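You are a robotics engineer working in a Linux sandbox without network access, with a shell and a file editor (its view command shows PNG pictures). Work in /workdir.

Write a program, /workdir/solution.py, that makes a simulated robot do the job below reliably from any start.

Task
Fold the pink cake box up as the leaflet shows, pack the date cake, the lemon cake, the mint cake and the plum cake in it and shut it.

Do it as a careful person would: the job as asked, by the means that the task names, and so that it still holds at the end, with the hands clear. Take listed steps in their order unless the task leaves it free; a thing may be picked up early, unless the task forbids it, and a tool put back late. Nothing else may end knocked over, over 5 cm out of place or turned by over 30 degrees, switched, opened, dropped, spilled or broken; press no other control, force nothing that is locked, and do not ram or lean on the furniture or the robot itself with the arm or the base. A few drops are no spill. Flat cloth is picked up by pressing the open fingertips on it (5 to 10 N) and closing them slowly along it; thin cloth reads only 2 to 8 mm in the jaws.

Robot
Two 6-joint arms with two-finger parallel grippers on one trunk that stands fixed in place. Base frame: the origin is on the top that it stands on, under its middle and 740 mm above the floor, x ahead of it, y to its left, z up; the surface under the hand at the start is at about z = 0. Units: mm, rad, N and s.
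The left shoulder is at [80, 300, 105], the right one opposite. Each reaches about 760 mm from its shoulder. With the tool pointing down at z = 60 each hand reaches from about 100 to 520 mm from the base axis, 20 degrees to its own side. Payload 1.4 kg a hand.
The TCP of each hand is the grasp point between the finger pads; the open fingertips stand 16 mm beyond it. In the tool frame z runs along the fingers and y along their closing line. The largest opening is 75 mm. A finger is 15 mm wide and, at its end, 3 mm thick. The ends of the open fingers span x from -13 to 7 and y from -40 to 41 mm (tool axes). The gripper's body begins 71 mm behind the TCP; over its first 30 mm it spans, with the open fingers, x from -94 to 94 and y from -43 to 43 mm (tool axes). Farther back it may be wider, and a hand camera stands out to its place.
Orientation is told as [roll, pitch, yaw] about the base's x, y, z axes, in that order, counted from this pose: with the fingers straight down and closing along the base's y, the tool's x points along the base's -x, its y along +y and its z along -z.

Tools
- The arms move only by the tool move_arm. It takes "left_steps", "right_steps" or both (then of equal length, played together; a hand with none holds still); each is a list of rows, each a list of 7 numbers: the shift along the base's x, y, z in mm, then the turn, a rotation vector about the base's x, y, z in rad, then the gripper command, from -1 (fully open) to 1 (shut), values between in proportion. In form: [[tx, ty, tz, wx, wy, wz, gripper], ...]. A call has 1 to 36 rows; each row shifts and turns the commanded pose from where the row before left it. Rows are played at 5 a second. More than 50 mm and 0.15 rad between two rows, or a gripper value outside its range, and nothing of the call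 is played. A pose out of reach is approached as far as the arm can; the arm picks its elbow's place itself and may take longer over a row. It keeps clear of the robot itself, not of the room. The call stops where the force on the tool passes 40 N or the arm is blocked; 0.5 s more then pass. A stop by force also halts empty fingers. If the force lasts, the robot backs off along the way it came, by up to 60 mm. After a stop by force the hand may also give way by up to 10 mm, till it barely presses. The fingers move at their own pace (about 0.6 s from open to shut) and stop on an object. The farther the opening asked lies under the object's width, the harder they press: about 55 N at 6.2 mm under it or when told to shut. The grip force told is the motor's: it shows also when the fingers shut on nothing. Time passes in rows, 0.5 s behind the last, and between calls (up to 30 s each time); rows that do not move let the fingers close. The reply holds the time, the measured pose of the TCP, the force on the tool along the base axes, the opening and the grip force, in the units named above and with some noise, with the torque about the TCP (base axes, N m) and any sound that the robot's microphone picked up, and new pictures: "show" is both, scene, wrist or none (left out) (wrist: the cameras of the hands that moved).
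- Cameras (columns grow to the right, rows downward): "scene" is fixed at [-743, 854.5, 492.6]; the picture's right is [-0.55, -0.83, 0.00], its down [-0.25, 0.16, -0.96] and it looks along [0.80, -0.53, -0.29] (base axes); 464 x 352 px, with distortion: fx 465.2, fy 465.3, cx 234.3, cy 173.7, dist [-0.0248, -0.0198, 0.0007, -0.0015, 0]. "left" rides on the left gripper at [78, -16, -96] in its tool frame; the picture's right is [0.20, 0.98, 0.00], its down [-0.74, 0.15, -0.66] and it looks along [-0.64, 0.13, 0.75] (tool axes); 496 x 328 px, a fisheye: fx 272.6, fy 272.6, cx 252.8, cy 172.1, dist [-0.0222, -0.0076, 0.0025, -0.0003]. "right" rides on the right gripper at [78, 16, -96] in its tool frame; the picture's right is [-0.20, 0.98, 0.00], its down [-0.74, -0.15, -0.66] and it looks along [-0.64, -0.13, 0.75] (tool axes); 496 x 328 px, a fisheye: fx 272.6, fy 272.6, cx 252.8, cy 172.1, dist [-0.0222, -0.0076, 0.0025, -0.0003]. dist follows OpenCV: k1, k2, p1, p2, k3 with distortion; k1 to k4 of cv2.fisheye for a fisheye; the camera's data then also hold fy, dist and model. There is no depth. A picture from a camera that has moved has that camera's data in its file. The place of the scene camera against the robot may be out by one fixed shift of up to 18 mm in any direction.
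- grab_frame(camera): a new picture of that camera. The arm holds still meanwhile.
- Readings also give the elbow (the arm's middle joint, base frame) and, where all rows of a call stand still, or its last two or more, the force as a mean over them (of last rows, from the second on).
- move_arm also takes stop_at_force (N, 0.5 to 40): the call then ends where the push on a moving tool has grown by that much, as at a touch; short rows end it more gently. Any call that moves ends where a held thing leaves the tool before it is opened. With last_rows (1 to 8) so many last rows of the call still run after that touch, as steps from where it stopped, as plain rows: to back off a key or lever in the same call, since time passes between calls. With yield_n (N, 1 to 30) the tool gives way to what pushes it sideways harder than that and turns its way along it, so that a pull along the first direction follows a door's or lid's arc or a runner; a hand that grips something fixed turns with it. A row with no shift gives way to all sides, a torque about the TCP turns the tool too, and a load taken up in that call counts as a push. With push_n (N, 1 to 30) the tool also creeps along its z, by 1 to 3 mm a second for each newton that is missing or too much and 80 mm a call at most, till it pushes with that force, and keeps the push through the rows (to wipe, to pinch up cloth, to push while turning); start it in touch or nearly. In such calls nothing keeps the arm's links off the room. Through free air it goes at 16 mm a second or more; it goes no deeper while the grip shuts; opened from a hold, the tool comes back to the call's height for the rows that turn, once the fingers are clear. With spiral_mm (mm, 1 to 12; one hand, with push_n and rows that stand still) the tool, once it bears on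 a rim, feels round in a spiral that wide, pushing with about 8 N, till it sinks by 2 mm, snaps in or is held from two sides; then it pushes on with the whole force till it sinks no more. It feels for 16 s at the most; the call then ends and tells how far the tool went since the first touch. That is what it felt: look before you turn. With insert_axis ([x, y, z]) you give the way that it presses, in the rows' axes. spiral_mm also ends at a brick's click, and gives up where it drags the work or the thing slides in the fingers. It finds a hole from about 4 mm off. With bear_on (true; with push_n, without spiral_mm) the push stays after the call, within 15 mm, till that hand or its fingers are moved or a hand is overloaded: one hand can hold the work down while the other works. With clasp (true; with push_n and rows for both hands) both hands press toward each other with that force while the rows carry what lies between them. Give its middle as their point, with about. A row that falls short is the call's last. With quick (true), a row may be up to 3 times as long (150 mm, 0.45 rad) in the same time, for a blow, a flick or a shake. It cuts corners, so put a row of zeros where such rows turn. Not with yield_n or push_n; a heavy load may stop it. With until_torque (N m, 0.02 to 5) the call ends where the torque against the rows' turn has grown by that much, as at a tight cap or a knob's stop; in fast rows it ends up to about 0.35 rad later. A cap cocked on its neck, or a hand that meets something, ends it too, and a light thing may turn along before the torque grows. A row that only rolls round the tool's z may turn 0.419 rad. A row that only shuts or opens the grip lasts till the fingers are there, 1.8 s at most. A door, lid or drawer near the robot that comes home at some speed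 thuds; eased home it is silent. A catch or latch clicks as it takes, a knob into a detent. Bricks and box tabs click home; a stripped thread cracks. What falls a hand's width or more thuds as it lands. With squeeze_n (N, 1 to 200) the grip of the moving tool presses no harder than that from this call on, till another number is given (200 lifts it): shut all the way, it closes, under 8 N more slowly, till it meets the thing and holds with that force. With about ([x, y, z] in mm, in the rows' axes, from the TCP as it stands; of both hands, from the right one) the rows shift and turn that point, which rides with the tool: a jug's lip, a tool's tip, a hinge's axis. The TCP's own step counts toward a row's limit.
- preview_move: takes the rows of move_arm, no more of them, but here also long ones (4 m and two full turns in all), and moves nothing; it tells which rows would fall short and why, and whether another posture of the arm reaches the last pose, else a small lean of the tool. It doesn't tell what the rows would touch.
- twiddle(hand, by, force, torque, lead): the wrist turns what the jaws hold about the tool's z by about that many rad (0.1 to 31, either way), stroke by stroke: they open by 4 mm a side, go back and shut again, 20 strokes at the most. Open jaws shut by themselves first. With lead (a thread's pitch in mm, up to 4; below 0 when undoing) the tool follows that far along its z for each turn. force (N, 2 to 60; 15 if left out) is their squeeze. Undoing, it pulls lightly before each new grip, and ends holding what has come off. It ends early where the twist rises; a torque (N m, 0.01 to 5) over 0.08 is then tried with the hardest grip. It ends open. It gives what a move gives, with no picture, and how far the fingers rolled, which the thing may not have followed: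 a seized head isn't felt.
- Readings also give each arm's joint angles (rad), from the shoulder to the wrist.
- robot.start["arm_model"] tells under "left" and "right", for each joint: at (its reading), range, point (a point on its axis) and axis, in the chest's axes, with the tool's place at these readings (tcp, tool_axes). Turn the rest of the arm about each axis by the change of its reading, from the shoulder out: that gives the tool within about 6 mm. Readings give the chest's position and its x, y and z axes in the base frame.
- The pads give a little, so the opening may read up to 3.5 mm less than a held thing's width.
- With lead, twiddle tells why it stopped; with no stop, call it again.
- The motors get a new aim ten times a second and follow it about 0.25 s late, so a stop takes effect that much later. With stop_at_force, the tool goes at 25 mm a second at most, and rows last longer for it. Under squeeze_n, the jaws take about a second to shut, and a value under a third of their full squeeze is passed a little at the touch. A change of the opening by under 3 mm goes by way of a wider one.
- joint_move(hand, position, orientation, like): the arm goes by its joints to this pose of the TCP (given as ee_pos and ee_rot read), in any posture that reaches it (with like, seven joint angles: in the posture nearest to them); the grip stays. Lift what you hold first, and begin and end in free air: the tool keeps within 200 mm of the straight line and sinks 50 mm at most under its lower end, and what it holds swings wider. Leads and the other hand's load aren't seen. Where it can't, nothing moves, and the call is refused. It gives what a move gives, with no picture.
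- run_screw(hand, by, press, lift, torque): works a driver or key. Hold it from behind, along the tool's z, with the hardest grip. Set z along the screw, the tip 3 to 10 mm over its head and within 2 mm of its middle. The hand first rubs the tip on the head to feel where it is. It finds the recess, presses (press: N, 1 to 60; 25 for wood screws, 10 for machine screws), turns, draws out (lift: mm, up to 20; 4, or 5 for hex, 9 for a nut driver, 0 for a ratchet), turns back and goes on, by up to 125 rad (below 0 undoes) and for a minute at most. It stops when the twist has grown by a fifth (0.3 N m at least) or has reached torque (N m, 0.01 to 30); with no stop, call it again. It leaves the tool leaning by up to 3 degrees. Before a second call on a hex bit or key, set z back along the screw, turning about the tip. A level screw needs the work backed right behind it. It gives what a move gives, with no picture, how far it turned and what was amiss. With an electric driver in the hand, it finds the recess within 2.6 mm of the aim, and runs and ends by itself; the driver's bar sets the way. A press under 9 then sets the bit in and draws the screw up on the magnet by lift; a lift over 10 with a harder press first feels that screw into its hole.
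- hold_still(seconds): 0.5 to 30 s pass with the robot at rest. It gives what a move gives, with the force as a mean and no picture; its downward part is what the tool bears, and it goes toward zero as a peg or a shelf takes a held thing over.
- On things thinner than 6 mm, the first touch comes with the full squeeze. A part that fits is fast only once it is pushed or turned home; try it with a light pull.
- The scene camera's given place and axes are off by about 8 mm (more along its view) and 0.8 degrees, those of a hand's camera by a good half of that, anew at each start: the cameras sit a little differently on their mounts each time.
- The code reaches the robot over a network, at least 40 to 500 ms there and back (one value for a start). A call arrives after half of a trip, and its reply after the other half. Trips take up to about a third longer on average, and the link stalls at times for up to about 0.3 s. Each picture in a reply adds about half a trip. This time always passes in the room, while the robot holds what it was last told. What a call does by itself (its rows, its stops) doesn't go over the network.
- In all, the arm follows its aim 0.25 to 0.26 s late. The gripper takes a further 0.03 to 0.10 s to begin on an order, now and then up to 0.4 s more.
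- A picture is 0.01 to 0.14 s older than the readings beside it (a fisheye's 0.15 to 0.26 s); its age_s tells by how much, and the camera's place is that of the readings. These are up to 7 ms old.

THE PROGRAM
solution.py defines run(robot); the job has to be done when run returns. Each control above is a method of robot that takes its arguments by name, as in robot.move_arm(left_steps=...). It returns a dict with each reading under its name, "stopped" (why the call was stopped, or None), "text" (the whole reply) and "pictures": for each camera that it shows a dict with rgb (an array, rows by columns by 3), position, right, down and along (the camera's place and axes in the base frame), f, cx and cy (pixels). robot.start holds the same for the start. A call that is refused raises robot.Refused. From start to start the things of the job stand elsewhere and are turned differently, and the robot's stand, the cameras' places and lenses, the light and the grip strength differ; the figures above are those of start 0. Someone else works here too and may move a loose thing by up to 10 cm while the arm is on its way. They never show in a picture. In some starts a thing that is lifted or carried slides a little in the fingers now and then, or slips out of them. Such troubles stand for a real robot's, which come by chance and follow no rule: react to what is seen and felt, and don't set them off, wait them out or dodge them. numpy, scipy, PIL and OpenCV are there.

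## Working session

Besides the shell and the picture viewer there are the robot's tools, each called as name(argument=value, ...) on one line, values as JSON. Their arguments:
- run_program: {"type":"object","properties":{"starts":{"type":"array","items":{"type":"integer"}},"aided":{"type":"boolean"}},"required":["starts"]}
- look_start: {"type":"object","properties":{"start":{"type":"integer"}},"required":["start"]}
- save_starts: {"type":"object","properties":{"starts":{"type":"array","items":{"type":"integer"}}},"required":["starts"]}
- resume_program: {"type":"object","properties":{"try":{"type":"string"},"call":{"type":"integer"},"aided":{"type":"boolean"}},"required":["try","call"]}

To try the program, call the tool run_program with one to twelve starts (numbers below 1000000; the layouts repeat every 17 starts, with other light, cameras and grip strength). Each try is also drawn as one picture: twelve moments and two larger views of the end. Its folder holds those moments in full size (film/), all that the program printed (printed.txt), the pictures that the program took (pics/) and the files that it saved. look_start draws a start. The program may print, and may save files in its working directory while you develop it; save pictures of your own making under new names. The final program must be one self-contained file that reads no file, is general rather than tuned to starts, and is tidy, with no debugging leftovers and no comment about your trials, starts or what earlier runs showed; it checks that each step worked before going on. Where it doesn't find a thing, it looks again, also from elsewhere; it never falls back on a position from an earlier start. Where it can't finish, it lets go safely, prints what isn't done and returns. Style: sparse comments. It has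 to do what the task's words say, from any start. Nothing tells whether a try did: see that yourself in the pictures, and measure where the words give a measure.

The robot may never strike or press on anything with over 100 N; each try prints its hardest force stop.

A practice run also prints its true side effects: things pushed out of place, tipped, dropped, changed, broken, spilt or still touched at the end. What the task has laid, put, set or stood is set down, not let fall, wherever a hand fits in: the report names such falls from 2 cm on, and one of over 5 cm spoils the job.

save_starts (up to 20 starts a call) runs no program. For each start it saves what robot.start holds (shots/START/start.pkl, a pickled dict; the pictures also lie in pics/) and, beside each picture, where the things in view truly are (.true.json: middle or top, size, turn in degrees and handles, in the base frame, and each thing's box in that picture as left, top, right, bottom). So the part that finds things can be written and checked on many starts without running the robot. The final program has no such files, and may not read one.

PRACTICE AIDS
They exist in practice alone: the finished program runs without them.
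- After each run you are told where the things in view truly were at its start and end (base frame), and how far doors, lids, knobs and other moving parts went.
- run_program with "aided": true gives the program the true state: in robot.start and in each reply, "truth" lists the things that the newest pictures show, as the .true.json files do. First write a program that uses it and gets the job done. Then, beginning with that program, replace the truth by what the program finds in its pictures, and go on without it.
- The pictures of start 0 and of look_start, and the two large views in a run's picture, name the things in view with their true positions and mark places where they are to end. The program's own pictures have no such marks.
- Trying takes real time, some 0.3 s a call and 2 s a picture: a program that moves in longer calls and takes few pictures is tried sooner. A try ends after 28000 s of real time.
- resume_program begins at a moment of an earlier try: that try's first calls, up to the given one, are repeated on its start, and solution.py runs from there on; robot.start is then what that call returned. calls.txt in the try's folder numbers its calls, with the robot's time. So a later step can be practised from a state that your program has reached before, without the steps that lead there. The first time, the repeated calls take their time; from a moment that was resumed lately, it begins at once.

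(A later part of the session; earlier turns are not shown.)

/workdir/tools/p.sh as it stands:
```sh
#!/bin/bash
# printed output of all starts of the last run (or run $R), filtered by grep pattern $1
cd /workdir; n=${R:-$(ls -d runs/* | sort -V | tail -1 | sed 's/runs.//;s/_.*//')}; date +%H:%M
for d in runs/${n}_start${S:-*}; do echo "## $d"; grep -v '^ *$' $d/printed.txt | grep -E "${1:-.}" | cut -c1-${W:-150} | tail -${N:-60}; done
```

run_program(starts=[1,2,5,9,11,15,16,20], aided=true)

```text
start 1: the program ran to its end; ended at 567 s after 151 calls; force stops 1, the hardest at 40 N; side effects: cake box is still touched; picture: runs/117_start1/film.png
truly, at the start (base frame, mm): pink cake box middle [316.0, 192.0, 2.0], turned 103.0 degrees; date cake middle [674.0, 112.0, 20.0], turned 104.0 degrees; pink cake box inside top [314.0, 192.0, 3.0], turned 103.0 degrees; lemon cake middle [659.0, 201.0, 20.0], turned 100.0 degrees; mint cake middle [570.0, 185.0, 20.0], turned 104.0 degrees; plum cake middle [585.0, 97.0, 20.0], turned 92.0 degrees; pink cake box right front ear middle [402.0, 320.0, 2.0], turned to -0.0 degrees (shut 90.0, open 0.0); pink cake box front wall middle [424.0, 217.0, 2.0], turned to -0.0 degrees (shut 90.0, open 0.0); pink cake box wall top middle [451.0, 223.0, 2.0], turned to -0.0 degrees (shut 90.0, open 0.0); pink cake box inner wall middle [477.0, 230.0, 2.0], turned to 0.0 degrees (shut 90.0, open 0.0); pink cake box right side middle [292.0, 295.0, 2.0], turned to 0.0 degrees (shut 90.0, open 0.0); pink cake box left front ear middle [449.0, 115.0, 2.0], turned to -0.0 degrees (shut 90.0, open 0.0); pink cake box right back ear middle [185.0, 270.0, 2.0], turned to 0.0 degrees (shut 90.0, open 0.0);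 pink cake box left side middle [340.0, 89.0, 2.0], turned to 0.0 degrees (shut 90.0, open 0.0); cake box leaflet middle [601.0, -169.0, 133.0], turned 166.0 degrees; pink cake box back wall middle [208.0, 167.0, 2.0], turned to -0.0 degrees (shut 90.0, open 0.0)
truly, at the end (base frame, mm): pink cake box middle [291.0, 214.0, 2.0], turned 113.0 degrees; date cake middle [674.0, 112.0, 20.0], turned 104.0 degrees; pink cake box inside top [289.0, 213.0, 3.0], turned 113.0 degrees; lemon cake middle [659.0, 201.0, 20.0], turned 100.0 degrees; mint cake middle [570.0, 185.0, 20.0], turned 104.0 degrees; plum cake middle [585.0, 97.0, 20.0], turned 92.0 degrees; pink cake box wall top middle [402.0, 262.0, 35.0], turned to 85.1 degrees (shut 90.0, open 0.0); pink cake box inner wall middle [380.0, 252.0, 33.0], turned to 67.9 degrees (shut 90.0, open 0.0); pink cake box left back ear middle [232.0, 73.0, 2.0], turned to 1.1 degrees (shut 90.0, open 0.0); pink cake box back wall middle [189.0, 170.0, 2.0], turned to 0.3 degrees (shut 90.0, open 0.0); pink cake box front wall middle [388.0, 256.0, 17.0], turned to 39.8 degrees (shut 90.0, open 0.0); pink cake box left side middle [333.0, 117.0, 2.0], turned to 1.0 degrees (shut 90.0, open 0.0); pink cake box right front ear middle [352.0, 356.0, 2.0], turned to 0.1 degrees (shut 90.0, open 0.0); pink cake box left front ear middle [436.0, 162.0, 2.0], turned to 0.1 degrees (shut 90.0, open 0.0); pink cake box left lid wing middle [128.0, 39.0, 2.0], turned to 1.2 degrees (shut 90.0, open 0.0); pink cake box lid middle [93.0, 128.0, 2.0], turned to -0.3 degrees (shut 90.0, open 0.0)
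truly, parts that move: pink cake box right front ear turns from 90 (shut) to 0 (open) degrees: -0 at the start, -0 to 0.2 on the way, 0.1 at the end; pink cake box front wall turns from 90 (shut) to 0 (open) degrees: -0 at the start, -0.1 to 87.5 on the way, 39.8 at the end; pink cake box wall top turns from 90 (shut) to 0 (open) degrees: -0 at the start, -0 to 145.7 on the way, 85.1 at the end; pink cake box inner wall turns from 90 (shut) to 0 (open) degrees: 0 at the start, -1.1 to 115.8 on the way, 67.9 at the end; pink cake box right side turns from 90 (shut) to 0 (open) degrees: 0 at the start, 0 to 0.5 on the way, 0.5 at the end; pink cake box left front ear turns from 90 (shut) to 0 (open) degrees: -0 at the start, -0 to 0.1 on the way, 0.1 at the end; pink cake box right back ear turns from 90 (shut) to 0 (open) degrees: 0 at the start, 0 to 4.4 on the way, 1.2 at the end; pink cake box left side turns from 90 (shut) to 0 (open) degrees: 0 at the start, 0 to 1.5 on the way, 1 at the end

start 2: the program ran to its end; ended at 92 s after 32 calls; force stops 0; side effects: none; picture: runs/117_start2/film.png
truly, at the start (base frame, mm): pink cake box middle [257.0, 213.0, 2.0], turned 95.0 degrees; date cake middle [646.0, 188.0, 20.0], turned -128.0 degrees; pink cake box inside top [255.0, 212.0, 3.0], turned 95.0 degrees; lemon cake middle [587.0, 121.0, 20.0], turned -132.0 degrees; mint cake middle [654.0, 61.0, 20.0], turned -128.0 degrees; plum cake middle [714.0, 129.0, 20.0], turned -140.0 degrees; pink cake box right front ear middle [359.0, 328.0, 2.0], turned to -0.0 degrees (shut 90.0, open 0.0); pink cake box wall top middle [394.0, 226.0, 2.0], turned to -0.0 degrees (shut 90.0, open 0.0); pink cake box inner wall middle [421.0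, 228.0, 2.0], turned to 0.0 degrees (shut 90.0, open 0.0); pink cake box front wall middle [367.0, 223.0, 2.0], turned to -0.0 degrees (shut 90.0, open 0.0); pink cake box right side middle [247.0, 318.0, 2.0], turned to 0.0 degrees (shut 90.0, open 0.0); cake box leaflet middle [503.0, -147.0, 133.0], turned 176.0 degrees; pink cake box left front ear middle [379.0, 118.0, 2.0], turned to -0.0 degrees (shut 90.0, open 0.0); pink cake box left side middle [267.0, 107.0, 2.0], turned to 0.0 degrees (shut 90.0, open 0.0); pink cake box right back ear middle [137.0, 307.0, 2.0], turned to 0.0 degrees (shut 90.0, open 0.0); pink cake box back wall middle [147.0, 202.0, 2.0], turned to -0.0 degrees (shut 90.0, open 0.0)
truly, at the end (base frame, mm): pink cake box middle [257.0, 213.0, 2.0], turned 95.0 degrees; date cake middle [646.0, 188.0, 20.0], turned -128.0 degrees; pink cake box inside top [255.0, 212.0, 3.0], turned 95.0 degrees; lemon cake middle [587.0, 121.0, 20.0], turned -132.0 degrees; mint cake middle [654.0, 61.0, 20.0], turned -128.0 degrees; plum cake middle [714.0, 129.0, 20.0], turned -140.0 degrees; cake board middle [650.0, 125.0, 5.0], turned -132.0 degrees; pink cake box left side middle [267.0, 107.0, 2.0], turned to 0.0 degrees (shut 90.0, open 0.0); pink cake box left front ear middle [379.0, 118.0, 2.0], turned to -0.0 degrees (shut 90.0, open 0.0); pink cake box left back ear middle [157.0, 97.0, 2.0], turned to 0.0 degrees (shut 90.0, open 0.0); pink cake box inner wall middle [421.0, 228.0, 2.0], turned to 0.0 degrees (shut 90.0, open 0.0); pink cake box wall top middle [394.0, 226.0, 2.0], turned to -0.0 degrees (shut 90.0, open 0.0); cake box leaflet middle [503.0, -147.0, 133.0], turned 176.0 degrees; pink cake box front wall middle [367.0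, 223.0, 2.0], turned to -0.0 degrees (shut 90.0, open 0.0); pink cake box back wall middle [147.0, 202.0, 2.0], turned to -0.0 degrees (shut 90.0, open 0.0); pink cake box left lid wing middle [47.0, 97.0, 2.0], turned to 0.0 degrees (shut 90.0, open 0.0)
truly, parts that move: pink cake box right front ear turns from 90 (shut) to 0 (open) degrees: -0 at the start, -0 to -0 on the way, -0 at the end; pink cake box wall top turns from 90 (shut) to 0 (open) degrees: -0 at the start, -0 to -0 on the way, -0 at the end; pink cake box inner wall turns from 90 (shut) to 0 (open) degrees: 0 at the start, 0 to 0 on the way, 0 at the end; pink cake box front wall turns from 90 (shut) to 0 (open) degrees: -0 at the start, -0 to -0 on the way, -0 at the end; pink cake box right side turns from 90 (shut) to 0 (open) degrees: 0 at the start, 0 to 0 on the way, 0 at the end; pink cake box left front ear turns from 90 (shut) to 0 (open) degrees: -0 at the start, -0 to -0 on the way, -0 at the end; pink cake box left side turns from 90 (shut) to 0 (open) degrees: 0 at the start, 0 to 0 on the way, 0 at the end; pink cake box right back ear turns from 90 (shut) to 0 (open) degrees: 0 at the start, 0 to 0 on the way, 0 at the end

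start 5: the program ran to its end; ended at 87 s after 32 calls; force stops 0; side effects: none; picture: runs/117_start5/film.png
truly, at the start (base frame, mm): pink cake box middle [365.0, 193.0, 2.0], turned 60.0 degrees; date cake middle [601.0, 187.0, 20.0], turned -45.0 degrees; pink cake box inside top [363.0, 194.0, 3.0], turned 60.0 degrees; lemon cake middle [660.0, 119.0, 20.0], turned -49.0 degrees; mint cake middle [728.0, 178.0, 20.0], turned -45.0 degrees; plum cake middle [669.0, 246.0, 20.0], turned -57.0 degrees; pink cake box right side middle [418.0, 285.0, 2.0], turned to 0.0 degrees (shut 90.0, open 0.0); pink cake box right back ear middle [322.0, 340.0, 2.0], turned to 0.0 degrees (shut 90.0, open 0.0); pink cake box back wall middle [269.0, 249.0, 2.0], turned to -0.0 degrees (shut 90.0, open 0.0); pink cake box right front ear middle [515.0, 228.0, 2.0], turned to -0.0 degrees (shut 90.0, open 0.0); pink cake box front wall middle [461.0, 138.0, 2.0], turned to -0.0 degrees (shut 90.0, open 0.0); cake box leaflet middle [539.0, -149.0, 133.0], turned 177.0 degrees; pink cake box right lid wing middle [223.0, 386.0, 2.0], turned to 0.0 degrees (shut 90.0, open 0.0); pink cake box wall top middle [484.0, 124.0, 2.0], turned to -0.0 degrees (shut 90.0, open 0.0); pink cake box left side middle [312.0, 102.0, 2.0], turned to -0.0 degrees (shut 90.0, open 0.0); pink cake box lid middle [178.0, 301.0, 2.0], turned to 0.0 degrees (shut 90.0, open 0.0)
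truly, at the end (base frame, mm): pink cake box middle [365.0, 193.0, 2.0], turned 60.0 degrees; date cake middle [601.0, 187.0, 20.0], turned -45.0 degrees; pink cake box inside top [363.0, 194.0, 3.0], turned 60.0 degrees; lemon cake middle [660.0, 119.0, 20.0], turned -49.0 degrees; mint cake middle [728.0, 178.0, 20.0], turned -45.0 degrees; plum cake middle [669.0, 246.0, 20.0], turned -57.0 degrees; pink cake box right front ear middle [515.0, 228.0, 2.0], turned to -0.0 degrees (shut 90.0, open 0.0); cake board middle [665.0, 182.0, 5.0], turned -49.0 degrees; pink cake box wall top middle [484.0, 124.0, 2.0], turned to -0.0 degrees (shut 90.0, open 0.0); pink cake box inner wall middle [508.0, 111.0, 2.0], turned to 0.0 degrees (shut 90.0, open 0.0); pink cake box front wall middle [461.0, 138.0, 2.0], turned to -0.0 degrees (shut 90.0, open 0.0); pink cake box right side middle [418.0, 285.0, 2.0], turned to 0.0 degrees (shut 90.0, open 0.0); pink cake box left back ear middle [217.0, 157.0, 2.0], turned to 0.0 degrees (shut 90.0, open 0.0); pink cake box left side middle [312.0, 102.0, 2.0], turned to -0.0 degrees (shut 90.0, open 0.0); pink cake box back wall middle [269.0, 249.0, 2.0], turned to -0.0 degrees (shut 90.0, open 0.0); pink cake box left lid wing middle [127.0, 220.0, 2.0], turned to 0.0 degrees (shut 90.0, open 0.0)
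truly, parts that move: pink cake box right side turns from 90 (shut) to 0 (open) degrees: 0 at the start, 0 to 0 on the way, 0 at the end; pink cake box right back ear turns from 90 (shut) to 0 (open) degrees: 0 at the start, 0 to 0 on the way, 0 at the end; pink cake box back wall turns from 90 (shut) to 0 (open) degrees: -0 at the start, -0 to -0 on the way, -0 at the end; pink cake box right front ear turns from 90 (shut) to 0 (open) degrees: -0 at the start, -0 to -0 on the way, -0 at the end; pink cake box front wall turns from 90 (shut) to 0 (open) degrees: -0 at the start, -0 to -0 on the way, -0 at the end; pink cake box right lid wing turns from 90 (shut) to 0 (open) degrees: 0 at the start, 0 to 0 on the way, 0 at the end; pink cake box wall top turns from 90 (shut) to 0 (open) degrees: -0 at the start, -0 to -0 on the way, -0 at the end; pink cake box left side turns from 90 (shut) to 0 (open) degrees: -0 at the start, -0 to -0 on the way, -0 at the end

start 9: the program ran to its end; ended at 526 s after 138 calls; force stops 1, the hardest at 40 N; side effects: cake box is still touched; picture: runs/117_start9/film.png
truly, at the start (base frame, mm): pink cake box middle [318.0, 141.0, 2.0], turned 95.0 degrees; date cake middle [647.0, 58.0, 20.0], turned 87.0 degrees; pink cake box inside top [316.0, 141.0, 3.0], turned 95.0 degrees; lemon cake middle [659.0, 147.0, 20.0], turned 83.0 degrees; mint cake middle [569.0, 159.0, 20.0], turned 87.0 degrees; plum cake middle [558.0, 69.0, 20.0], turned 75.0 degrees; pink cake box right front ear middle [421.0, 255.0, 2.0], turned to -0.0 degrees (shut 90.0, open 0.0); pink cake box right side middle [309.0, 246.0, 2.0], turned to 0.0 degrees (shut 90.0, open 0.0); pink cake box front wall middle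 [428.0, 150.0, 2.0], turned to -0.0 degrees (shut 90.0, open 0.0); pink cake box wall top middle [456.0, 152.0, 2.0], turned to -0.0 degrees (shut 90.0, open 0.0); cake box leaflet middle [535.0, -162.0, 133.0], turned 174.0 degrees; pink cake box inner wall middle [483.0, 154.0, 2.0], turned to 0.0 degrees (shut 90.0, open 0.0); pink cake box right back ear middle [200.0, 237.0, 2.0], turned to 0.0 degrees (shut 90.0, open 0.0); pink cake box back wall middle [208.0, 132.0, 2.0], turned to -0.0 degrees (shut 90.0, open 0.0); pink cake box left front ear middle [439.0, 45.0, 2.0], turned to -0.0 degrees (shut 90.0, open 0.0); pink cake box left side middle [327.0, 36.0, 2.0], turned to 0.0 degrees (shut 90.0, open 0.0)
truly, at the end (base frame, mm): pink cake box middle [242.0, 178.0, 2.0], turned 100.0 degrees; date cake middle [647.0, 58.0, 20.0], turned 87.0 degrees; pink cake box inside top [241.0, 178.0, 3.0], turned 100.0 degrees; lemon cake middle [659.0, 147.0, 20.0], turned 83.0 degrees; mint cake middle [569.0, 159.0, 20.0], turned 87.0 degrees; plum cake middle [558.0, 69.0, 20.0], turned 75.0 degrees; pink cake box left side middle [260.0, 74.0, 2.0], turned to 1.2 degrees (shut 90.0, open 0.0); pink cake box inner wall middle [338.0, 195.0, 34.0], turned to 65.6 degrees (shut 90.0, open 0.0); pink cake box wall top middle [363.0, 200.0, 35.0], turned to 83.3 degrees (shut 90.0, open 0.0); pink cake box front wall middle [346.0, 197.0, 17.0], turned to 38.6 degrees (shut 90.0, open 0.0); pink cake box left back ear middle [152.0, 56.0, 3.0], turned to 1.2 degrees (shut 90.0, open 0.0); pink cake box back wall middle [133.0, 159.0, 2.0], turned to 0.1 degrees (shut 90.0, open 0.0); pink cake box right front ear middle [335.0, 302.0, 2.0], turned to 0.1 degrees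 (shut 90.0, open 0.0); pink cake box left front ear middle [371.0, 94.0, 2.0], turned to 0.1 degrees (shut 90.0, open 0.0); pink cake box right side middle [224.0, 283.0, 2.0], turned to 0.2 degrees (shut 90.0, open 0.0); pink cake box right back ear middle [115.0, 263.0, 2.0], turned to 1.1 degrees (shut 90.0, open 0.0)
truly, parts that move: pink cake box right front ear turns from 90 (shut) to 0 (open) degrees: -0 at the start, -0 to 0.1 on the way, 0.1 at the end; pink cake box right side turns from 90 (shut) to 0 (open) degrees: 0 at the start, 0 to 0.2 on the way, 0.2 at the end; pink cake box front wall turns from 90 (shut) to 0 (open) degrees: -0 at the start, -0 to 89.7 on the way, 38.6 at the end; pink cake box wall top turns from 90 (shut) to 0 (open) degrees: -0 at the start, -0 to 144.6 on the way, 83.3 at the end; pink cake box inner wall turns from 90 (shut) to 0 (open) degrees: 0 at the start, -0.5 to 115.4 on the way, 65.6 at the end; pink cake box right back ear turns from 90 (shut) to 0 (open) degrees: 0 at the start, 0 to 1.4 on the way, 1.1 at the end; pink cake box back wall turns from 90 (shut) to 0 (open) degrees: -0 at the start, -0 to 0.6 on the way, 0.1 at the end; pink cake box left front ear turns from 90 (shut) to 0 (open) degrees: -0 at the start, -0 to 0.2 on the way, 0.1 at the end

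start 11: the program ran to its end; ended at 93 s after 32 calls; force stops 0; side effects: none; picture: runs/117_start11/film.png
truly, at the start (base frame, mm): pink cake box middle [267.0, 225.0, 2.0], turned 101.0 degrees; date cake middle [712.0, 123.0, 20.0], turned 78.0 degrees; pink cake box inside top [265.0, 225.0, 3.0], turned 101.0 degrees; lemon cake middle [737.0, 210.0, 20.0], turned 74.0 degrees; mint cake middle [650.0, 235.0, 20.0], turned 78.0 degrees; plum cake middle [625.0, 149.0, 20.0], turned 66.0 degrees; pink cake box wall top middle [402.0, 251.0, 2.0], turned to -0.0 degrees (shut 90.0, open 0.0); pink cake box inner wall middle [429.0, 256.0, 2.0], turned to 0.0 degrees (shut 90.0, open 0.0); pink cake box front wall middle [375.0, 246.0, 2.0], turned to -0.0 degrees (shut 90.0, open 0.0); pink cake box right front ear middle [357.0, 350.0, 2.0], turned to -0.0 degrees (shut 90.0, open 0.0); pink cake box left front ear middle [397.0, 143.0, 2.0], turned to -0.0 degrees (shut 90.0, open 0.0); pink cake box right side middle [247.0, 329.0, 2.0], turned to 0.0 degrees (shut 90.0, open 0.0); cake box leaflet middle [533.0, -152.0, 133.0], turned -170.0 degrees; pink cake box left side middle [286.0, 122.0, 2.0], turned to 0.0 degrees (shut 90.0, open 0.0); pink cake box back wall middle [158.0, 205.0, 2.0], turned to -0.0 degrees (shut 90.0, open 0.0); pink cake box right back ear middle [139.0, 308.0, 2.0], turned to 0.0 degrees (shut 90.0, open 0.0)
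truly, at the end (base frame, mm): pink cake box middle [267.0, 225.0, 2.0], turned 101.0 degrees; date cake middle [712.0, 123.0, 20.0], turned 78.0 degrees; pink cake box inside top [265.0, 225.0, 3.0], turned 101.0 degrees; lemon cake middle [737.0, 210.0, 20.0], turned 74.0 degrees; mint cake middle [650.0, 235.0, 20.0], turned 78.0 degrees; plum cake middle [625.0, 149.0, 20.0], turned 66.0 degrees; cake board middle [681.0, 179.0, 5.0], turned 74.0 degrees; pink cake box left lid wing middle [69.0, 90.0, 2.0], turned to 0.0 degrees (shut 90.0, open 0.0); pink cake box lid middle [54.0, 185.0, 2.0], turned to 0.0 degrees (shut 90.0, open 0.0); pink cake box left back ear middle [178.0, 101.0, 2.0], turned to 0.0 degrees (shut 90.0, open 0.0); pink cake box inner wall middle [429.0, 256.0, 2.0], turned to 0.0 degrees (shut 90.0, open 0.0); pink cake box left front ear middle [397.0, 143.0, 2.0], turned to -0.0 degrees (shut 90.0, open 0.0); pink cake box lid flap middle [-45.0, 166.0, 2.0], turned to 0.0 degrees (shut 90.0, open 0.0); pink cake box wall top middle [402.0, 251.0, 2.0], turned to -0.0 degrees (shut 90.0, open 0.0); pink cake box back wall middle [158.0, 205.0, 2.0], turned to -0.0 degrees (shut 90.0, open 0.0); pink cake box front wall middle [375.0, 246.0, 2.0], turned to -0.0 degrees (shut 90.0, open 0.0)
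truly, parts that move: pink cake box wall top turns from 90 (shut) to 0 (open) degrees: -0 at the start, -0 to -0 on the way, -0 at the end; pink cake box inner wall turns from 90 (shut) to 0 (open) degrees: 0 at the start, 0 to 0 on the way, 0 at the end; pink cake box front wall turns from 90 (shut) to 0 (open) degrees: -0 at the start, -0 to -0 on the way, -0 at the end; pink cake box right front ear turns from 90 (shut) to 0 (open) degrees: -0 at the start, -0 to -0 on the way, -0 at the end; pink cake box left front ear turns from 90 (shut) to 0 (open) degrees: -0 at the start, -0 to -0 on the way, -0 at the end; pink cake box right side turns from 90 (shut) to 0 (open) degrees: 0 at the start, 0 to 0 on the way, 0 at the end; pink cake box left side turns from 90 (shut) to 0 (open) degrees: 0 at the start, 0 to 0 on the way, 0 at the end; pink cake box back wall turns from 90 (shut) to 0 (open) degrees: -0 at the start, -0 to -0 on the way, -0 at the end

start 15: the program ran to its end; ended at 97 s after 32 calls; force stops 0; side effects: none; picture: runs/117_start15/film.png
truly, at the start (base frame, mm): pink cake box middle [299.0, 209.0, 2.0], turned 99.0 degrees; date cake middle [778.0, 272.0, 20.0], turned -173.0 degrees; pink cake box inside top [298.0, 209.0, 3.0], turned 99.0 degrees; lemon cake middle [688.0, 267.0, 20.0], turned -177.0 degrees; mint cake middle [692.0, 177.0, 20.0], turned -173.0 degrees; plum cake middle [782.0, 182.0, 20.0], turned 175.0 degrees; pink cake box right front ear middle [394.0, 331.0, 2.0], turned to -0.0 degrees (shut 90.0, open 0.0); pink cake box front wall middle [409.0, 226.0, 2.0], turned to -0.0 degrees (shut 90.0, open 0.0); pink cake box wall top middle [436.0, 231.0, 2.0], turned to -0.0 degrees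 (shut 90.0, open 0.0); pink cake box inner wall middle [462.0, 235.0, 2.0], turned to 0.0 degrees (shut 90.0, open 0.0); pink cake box right side middle [283.0, 313.0, 2.0], turned to 0.0 degrees (shut 90.0, open 0.0); pink cake box left front ear middle [427.0, 122.0, 2.0], turned to -0.0 degrees (shut 90.0, open 0.0); pink cake box left side middle [316.0, 105.0, 2.0], turned to 0.0 degrees (shut 90.0, open 0.0); pink cake box right back ear middle [174.0, 296.0, 2.0], turned to 0.0 degrees (shut 90.0, open 0.0); pink cake box back wall middle [190.0, 191.0, 2.0], turned to -0.0 degrees (shut 90.0, open 0.0); pink cake box left back ear middle [207.0, 87.0, 2.0], turned to 0.0 degrees (shut 90.0, open 0.0)
truly, at the end (base frame, mm): pink cake box middle [299.0, 209.0, 2.0], turned 99.0 degrees; date cake middle [778.0, 272.0, 20.0], turned -173.0 degrees; pink cake box inside top [298.0, 209.0, 3.0], turned 99.0 degrees; lemon cake middle [688.0, 267.0, 20.0], turned -177.0 degrees; mint cake middle [692.0, 177.0, 20.0], turned -173.0 degrees; plum cake middle [782.0, 182.0, 20.0], turned 175.0 degrees; cake board middle [735.0, 225.0, 5.0], turned -177.0 degrees; pink cake box inner wall middle [462.0, 235.0, 2.0], turned to 0.0 degrees (shut 90.0, open 0.0); pink cake box left side middle [316.0, 105.0, 2.0], turned to 0.0 degrees (shut 90.0, open 0.0); pink cake box wall top middle [436.0, 231.0, 2.0], turned to -0.0 degrees (shut 90.0, open 0.0); pink cake box left front ear middle [427.0, 122.0, 2.0], turned to -0.0 degrees (shut 90.0, open 0.0); pink cake box right front ear middle [394.0, 331.0, 2.0], turned to -0.0 degrees (shut 90.0, open 0.0); pink cake box front wall middle [409.0, 226.0, 2.0], turned to -0.0 degrees (shut 90.0, open 0.0); pink cake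 box left back ear middle [207.0, 87.0, 2.0], turned to 0.0 degrees (shut 90.0, open 0.0); pink cake box back wall middle [190.0, 191.0, 2.0], turned to -0.0 degrees (shut 90.0, open 0.0); pink cake box left lid wing middle [98.0, 80.0, 2.0], turned to 0.0 degrees (shut 90.0, open 0.0)
truly, parts that move: pink cake box right front ear turns from 90 (shut) to 0 (open) degrees: -0 at the start, -0 to -0 on the way, -0 at the end; pink cake box front wall turns from 90 (shut) to 0 (open) degrees: -0 at the start, -0 to -0 on the way, -0 at the end; pink cake box wall top turns from 90 (shut) to 0 (open) degrees: -0 at the start, -0 to -0 on the way, -0 at the end; pink cake box inner wall turns from 90 (shut) to 0 (open) degrees: 0 at the start, 0 to 0 on the way, 0 at the end; pink cake box right side turns from 90 (shut) to 0 (open) degrees: 0 at the start, 0 to 0 on the way, 0 at the end; pink cake box left front ear turns from 90 (shut) to 0 (open) degrees: -0 at the start, -0 to -0 on the way, -0 at the end; pink cake box left side turns from 90 (shut) to 0 (open) degrees: 0 at the start, 0 to 0 on the way, 0 at the end; pink cake box right back ear turns from 90 (shut) to 0 (open) degrees: 0 at the start, 0 to 0 on the way, 0 at the end

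start 16: the program ran to its end; ended at 96 s after 32 calls; force stops 0; side effects: none; picture: runs/117_start16/film.png
truly, at the start (base frame, mm): pink cake box middle [359.0, 147.0, 2.0], turned 102.0 degrees; date cake middle [735.0, 186.0, 20.0], turned -138.0 degrees; pink cake box inside top [357.0, 147.0, 3.0], turned 102.0 degrees; lemon cake middle [664.0, 131.0, 20.0], turned -142.0 degrees; mint cake middle [719.0, 60.0, 20.0], turned -138.0 degrees; plum cake middle [790.0, 115.0, 20.0], turned -150.0 degrees; pink cake box right front ear middle [447.0, 273.0, 2.0], turned to -0.0 degrees (shut 90.0, open 0.0); pink cake box right side middle [337.0, 251.0, 2.0], turned to 0.0 degrees (shut 90.0, open 0.0); pink cake box front wall middle [467.0, 169.0, 2.0], turned to -0.0 degrees (shut 90.0, open 0.0); pink cake box wall top middle [494.0, 175.0, 2.0], turned to -0.0 degrees (shut 90.0, open 0.0); pink cake box inner wall middle [520.0, 180.0, 2.0], turned to 0.0 degrees (shut 90.0, open 0.0); pink cake box right back ear middle [229.0, 228.0, 2.0], turned to 0.0 degrees (shut 90.0, open 0.0); cake box leaflet middle [597.0, -164.0, 133.0], turned 173.0 degrees; pink cake box back wall middle [250.0, 125.0, 2.0], turned to -0.0 degrees (shut 90.0, open 0.0); pink cake box left front ear middle [490.0, 66.0, 2.0], turned to -0.0 degrees (shut 90.0, open 0.0); pink cake box left side middle [380.0, 43.0, 2.0], turned to 0.0 degrees (shut 90.0, open 0.0)
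truly, at the end (base frame, mm): pink cake box middle [359.0, 147.0, 2.0], turned 102.0 degrees; date cake middle [735.0, 186.0, 20.0], turned -138.0 degrees; pink cake box inside top [357.0, 147.0, 3.0], turned 102.0 degrees; lemon cake middle [664.0, 131.0, 20.0], turned -142.0 degrees; mint cake middle [719.0, 60.0, 20.0], turned -138.0 degrees; plum cake middle [790.0, 115.0, 20.0], turned -150.0 degrees; pink cake box lid middle [147.0, 104.0, 2.0], turned to 0.0 degrees (shut 90.0, open 0.0); pink cake box left lid wing middle [163.0, 9.0, 2.0], turned to 0.0 degrees (shut 90.0, open 0.0); pink cake box inner wall middle [520.0, 180.0, 2.0], turned to 0.0 degrees (shut 90.0, open 0.0); pink cake box lid flap middle [48.0, 83.0, 2.0], turned to 0.0 degrees (shut 90.0, open 0.0); cake board middle [727.0, 123.0, 5.0], turned -142.0 degrees; pink cake box back wall middle [250.0, 125.0, 2.0], turned to -0.0 degrees (shut 90.0, open 0.0); pink cake box right lid wing middle [124.0, 197.0, 2.0], turned to 0.0 degrees (shut 90.0, open 0.0); pink cake box wall top middle [494.0, 175.0, 2.0], turned to -0.0 degrees (shut 90.0, open 0.0); pink cake box left back ear middle [272.0, 22.0, 2.0], turned to 0.0 degrees (shut 90.0, open 0.0); pink cake box front wall middle [467.0, 169.0, 2.0], turned to -0.0 degrees (shut 90.0, open 0.0)
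truly, parts that move: pink cake box right front ear turns from 90 (shut) to 0 (open) degrees: -0 at the start, -0 to -0 on the way, -0 at the end; pink cake box right side turns from 90 (shut) to 0 (open) degrees: 0 at the start, 0 to 0 on the way, 0 at the end; pink cake box front wall turns from 90 (shut) to 0 (open) degrees: -0 at the start, -0 to -0 on the way, -0 at the end; pink cake box wall top turns from 90 (shut) to 0 (open) degrees: -0 at the start, -0 to -0 on the way, -0 at the end; pink cake box inner wall turns from 90 (shut) to 0 (open) degrees: 0 at the start, 0 to 0 on the way, 0 at the end; pink cake box right back ear turns from 90 (shut) to 0 (open) degrees: 0 at the start, 0 to 0 on the way, 0 at the end; pink cake box back wall turns from 90 (shut) to 0 (open) degrees: -0 at the start, -0 to -0 on the way, -0 at the end; pink cake box left front ear turns from 90 (shut) to 0 (open) degrees: -0 at the start, -0 to -0 on the way, -0 at the end

start 20: the program ran to its end; ended at 85 s after 32 calls; force stops 0; side effects: none; picture: runs/117_start20/film.png
truly, at the start (base frame, mm): pink cake box middle [346.0, -94.0, 2.0], turned 36.0 degrees; date cake middle [527.0, -320.0, 20.0], turned -72.0 degrees; pink cake box inside top [345.0, -92.0, 3.0], turned 36.0 degrees; lemon cake middle [549.0, -407.0, 20.0], turned -76.0 degrees; mint cake middle [636.0, -386.0, 20.0], turned -72.0 degrees; plum cake middle [615.0, -299.0, 20.0], turned -84.0 degrees; pink cake box right lid wing middle [295.0, 140.0, 2.0], turned to 0.0 degrees (shut 90.0, open 0.0); cake box leaflet middle [311.0, -592.0, 133.0], turned 129.0 degrees; pink cake box right back ear middle [367.0, 57.0, 2.0], turned to 0.0 degrees (shut 90.0, open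 0.0); pink cake box lid flap middle [160.0, 163.0, 2.0], turned to 0.0 degrees (shut 90.0, open 0.0); pink cake box lid middle [219.0, 81.0, 2.0], turned to -0.0 degrees (shut 90.0, open 0.0); pink cake box back wall middle [281.0, -4.0, 2.0], turned to -0.0 degrees (shut 90.0, open 0.0); pink cake box right side middle [432.0, -32.0, 2.0], turned to 0.0 degrees (shut 90.0, open 0.0); pink cake box left lid wing middle [140.0, 28.0, 2.0], turned to 0.0 degrees (shut 90.0, open 0.0); pink cake box left back ear middle [196.0, -66.0, 2.0], turned to 0.0 degrees (shut 90.0, open 0.0); pink cake box right front ear middle [497.0, -123.0, 2.0], turned to -0.0 degrees (shut 90.0, open 0.0)
truly, at the end (base frame, mm): pink cake box middle [346.0, -94.0, 2.0], turned 36.0 degrees; date cake middle [527.0, -320.0, 20.0], turned -72.0 degrees; pink cake box inside top [345.0, -92.0, 3.0], turned 36.0 degrees; lemon cake middle [549.0, -407.0, 20.0], turned -76.0 degrees; mint cake middle [636.0, -386.0, 20.0], turned -72.0 degrees; plum cake middle [615.0, -299.0, 20.0], turned -84.0 degrees; pink cake box back wall middle [281.0, -4.0, 2.0], turned to -0.0 degrees (shut 90.0, open 0.0); cake board middle [582.0, -353.0, 5.0], turned -76.0 degrees; pink cake box right back ear middle [367.0, 57.0, 2.0], turned to 0.0 degrees (shut 90.0, open 0.0); pink cake box inner wall middle [443.0, -228.0, 2.0], turned to 0.0 degrees (shut 90.0, open 0.0); pink cake box left back ear middle [196.0, -66.0, 2.0], turned to 0.0 degrees (shut 90.0, open 0.0); pink cake box right side middle [432.0, -32.0, 2.0], turned to 0.0 degrees (shut 90.0, open 0.0); pink cake box lid middle [219.0, 81.0, 2.0], turned to -0.0 degrees (shut 90.0, open 0.0); pink cake box wall top middle [427.0, -206.0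, 2.0], turned to -0.0 degrees (shut 90.0, open 0.0); pink cake box left side middle [260.0, -156.0, 2.0], turned to 0.0 degrees (shut 90.0, open 0.0); pink cake box right lid wing middle [295.0, 140.0, 2.0], turned to 0.0 degrees (shut 90.0, open 0.0)
truly, parts that move: pink cake box right lid wing turns from 90 (shut) to 0 (open) degrees: 0 at the start, 0 to 0 on the way, 0 at the end; pink cake box right back ear turns from 90 (shut) to 0 (open) degrees: 0 at the start, 0 to 0 on the way, 0 at the end; pink cake box lid flap turns from 90 (shut) to 0 (open) degrees: 0 at the start, 0 to 0 on the way, 0 at the end; pink cake box lid turns from 90 (shut) to 0 (open) degrees: -0 at the start, -0 to -0 on the way, -0 at the end; pink cake box back wall turns from 90 (shut) to 0 (open) degrees: -0 at the start, -0 to -0 on the way, -0 at the end; pink cake box right side turns from 90 (shut) to 0 (open) degrees: 0 at the start, 0 to 0 on the way, 0 at the end; pink cake box left lid wing turns from 90 (shut) to 0 (open) degrees: 0 at the start, 0 to 0 on the way, 0 at the end; pink cake box left back ear turns from 90 (shut) to 0 (open) degrees: 0 at the start, 0 to 0 on the way, 0 at the end
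```

```bash
cd /workdir && R=117 S=2 N=60 tools/p.sh | tail -40; wc -l src/*.py
```

```text
07:28
## runs/117_start2
   #0 truth box (257,213,5)
   #24 see l 0.91 h0.4 (257,213,5) d(2,1,-0.1)
   #26 see l 0.82 h0.4 (257,213,5) d(-3,4,0.4)
   #28 see r 0.88 h0.4 (257,213,5) d(-3,3,0.4)
   #30 see r 0.89 h0.4 (257,213,5) d(-4,2,0.3)
   #32 see l 0.00 h1.7 (257,213,5) d(-4,2,0.3)
   #32 cake lemon (582,120,49) z14  true [587. 121.   9.] -132.0 
   #32 cake mint (651,60,50) z9  true [654.  61.   9.] -128.0 
   #32 cake plum (712,128,42) z9  true [714. 129.   9.] -140.0 
END  ball[3] for ball in self.keep_free)], 0)
                  ^^^^^^^^^^^^^^^^^^^^^^^^^^^^^^^^^^^^^^^^^^^^^^^^^^^^^^^^^^^^^^^^^^^^^^^^^^^^^^^^^^^^^^^^^^^^^^^^^^
  File "solution.py", line 986, in <genexpr>
    return np.min([room.for_box(B, self.points), *(norm(p - ball[:3]).min(-1) - ball[3] for ball in self.keep_free)], 0)
                                                   ~~~~~~~~~~~~~~~~~~~~~~^^^^
    return umr_minimum(a, axis, None, out, keepdims, initial, where)
ValueError: zero-size array to reduction operation minimum which has no identity
   216 src/arms.py
    64 src/box.py
   133 src/cakes.py
    68 src/cam.py
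   122 src/dev.py
    93 src/find.py
   202 src/hands.py
   346 src/job.py
   171 src/kin.py
   217 src/plan.py
    61 src/prim.py
   127 src/room.py
   234 src/see.py
    66 src/survey.py
     6 src/t1.py
    10 src/t2.py
    46 src/t3.py
   287 src/ways.py
  2469 total
```

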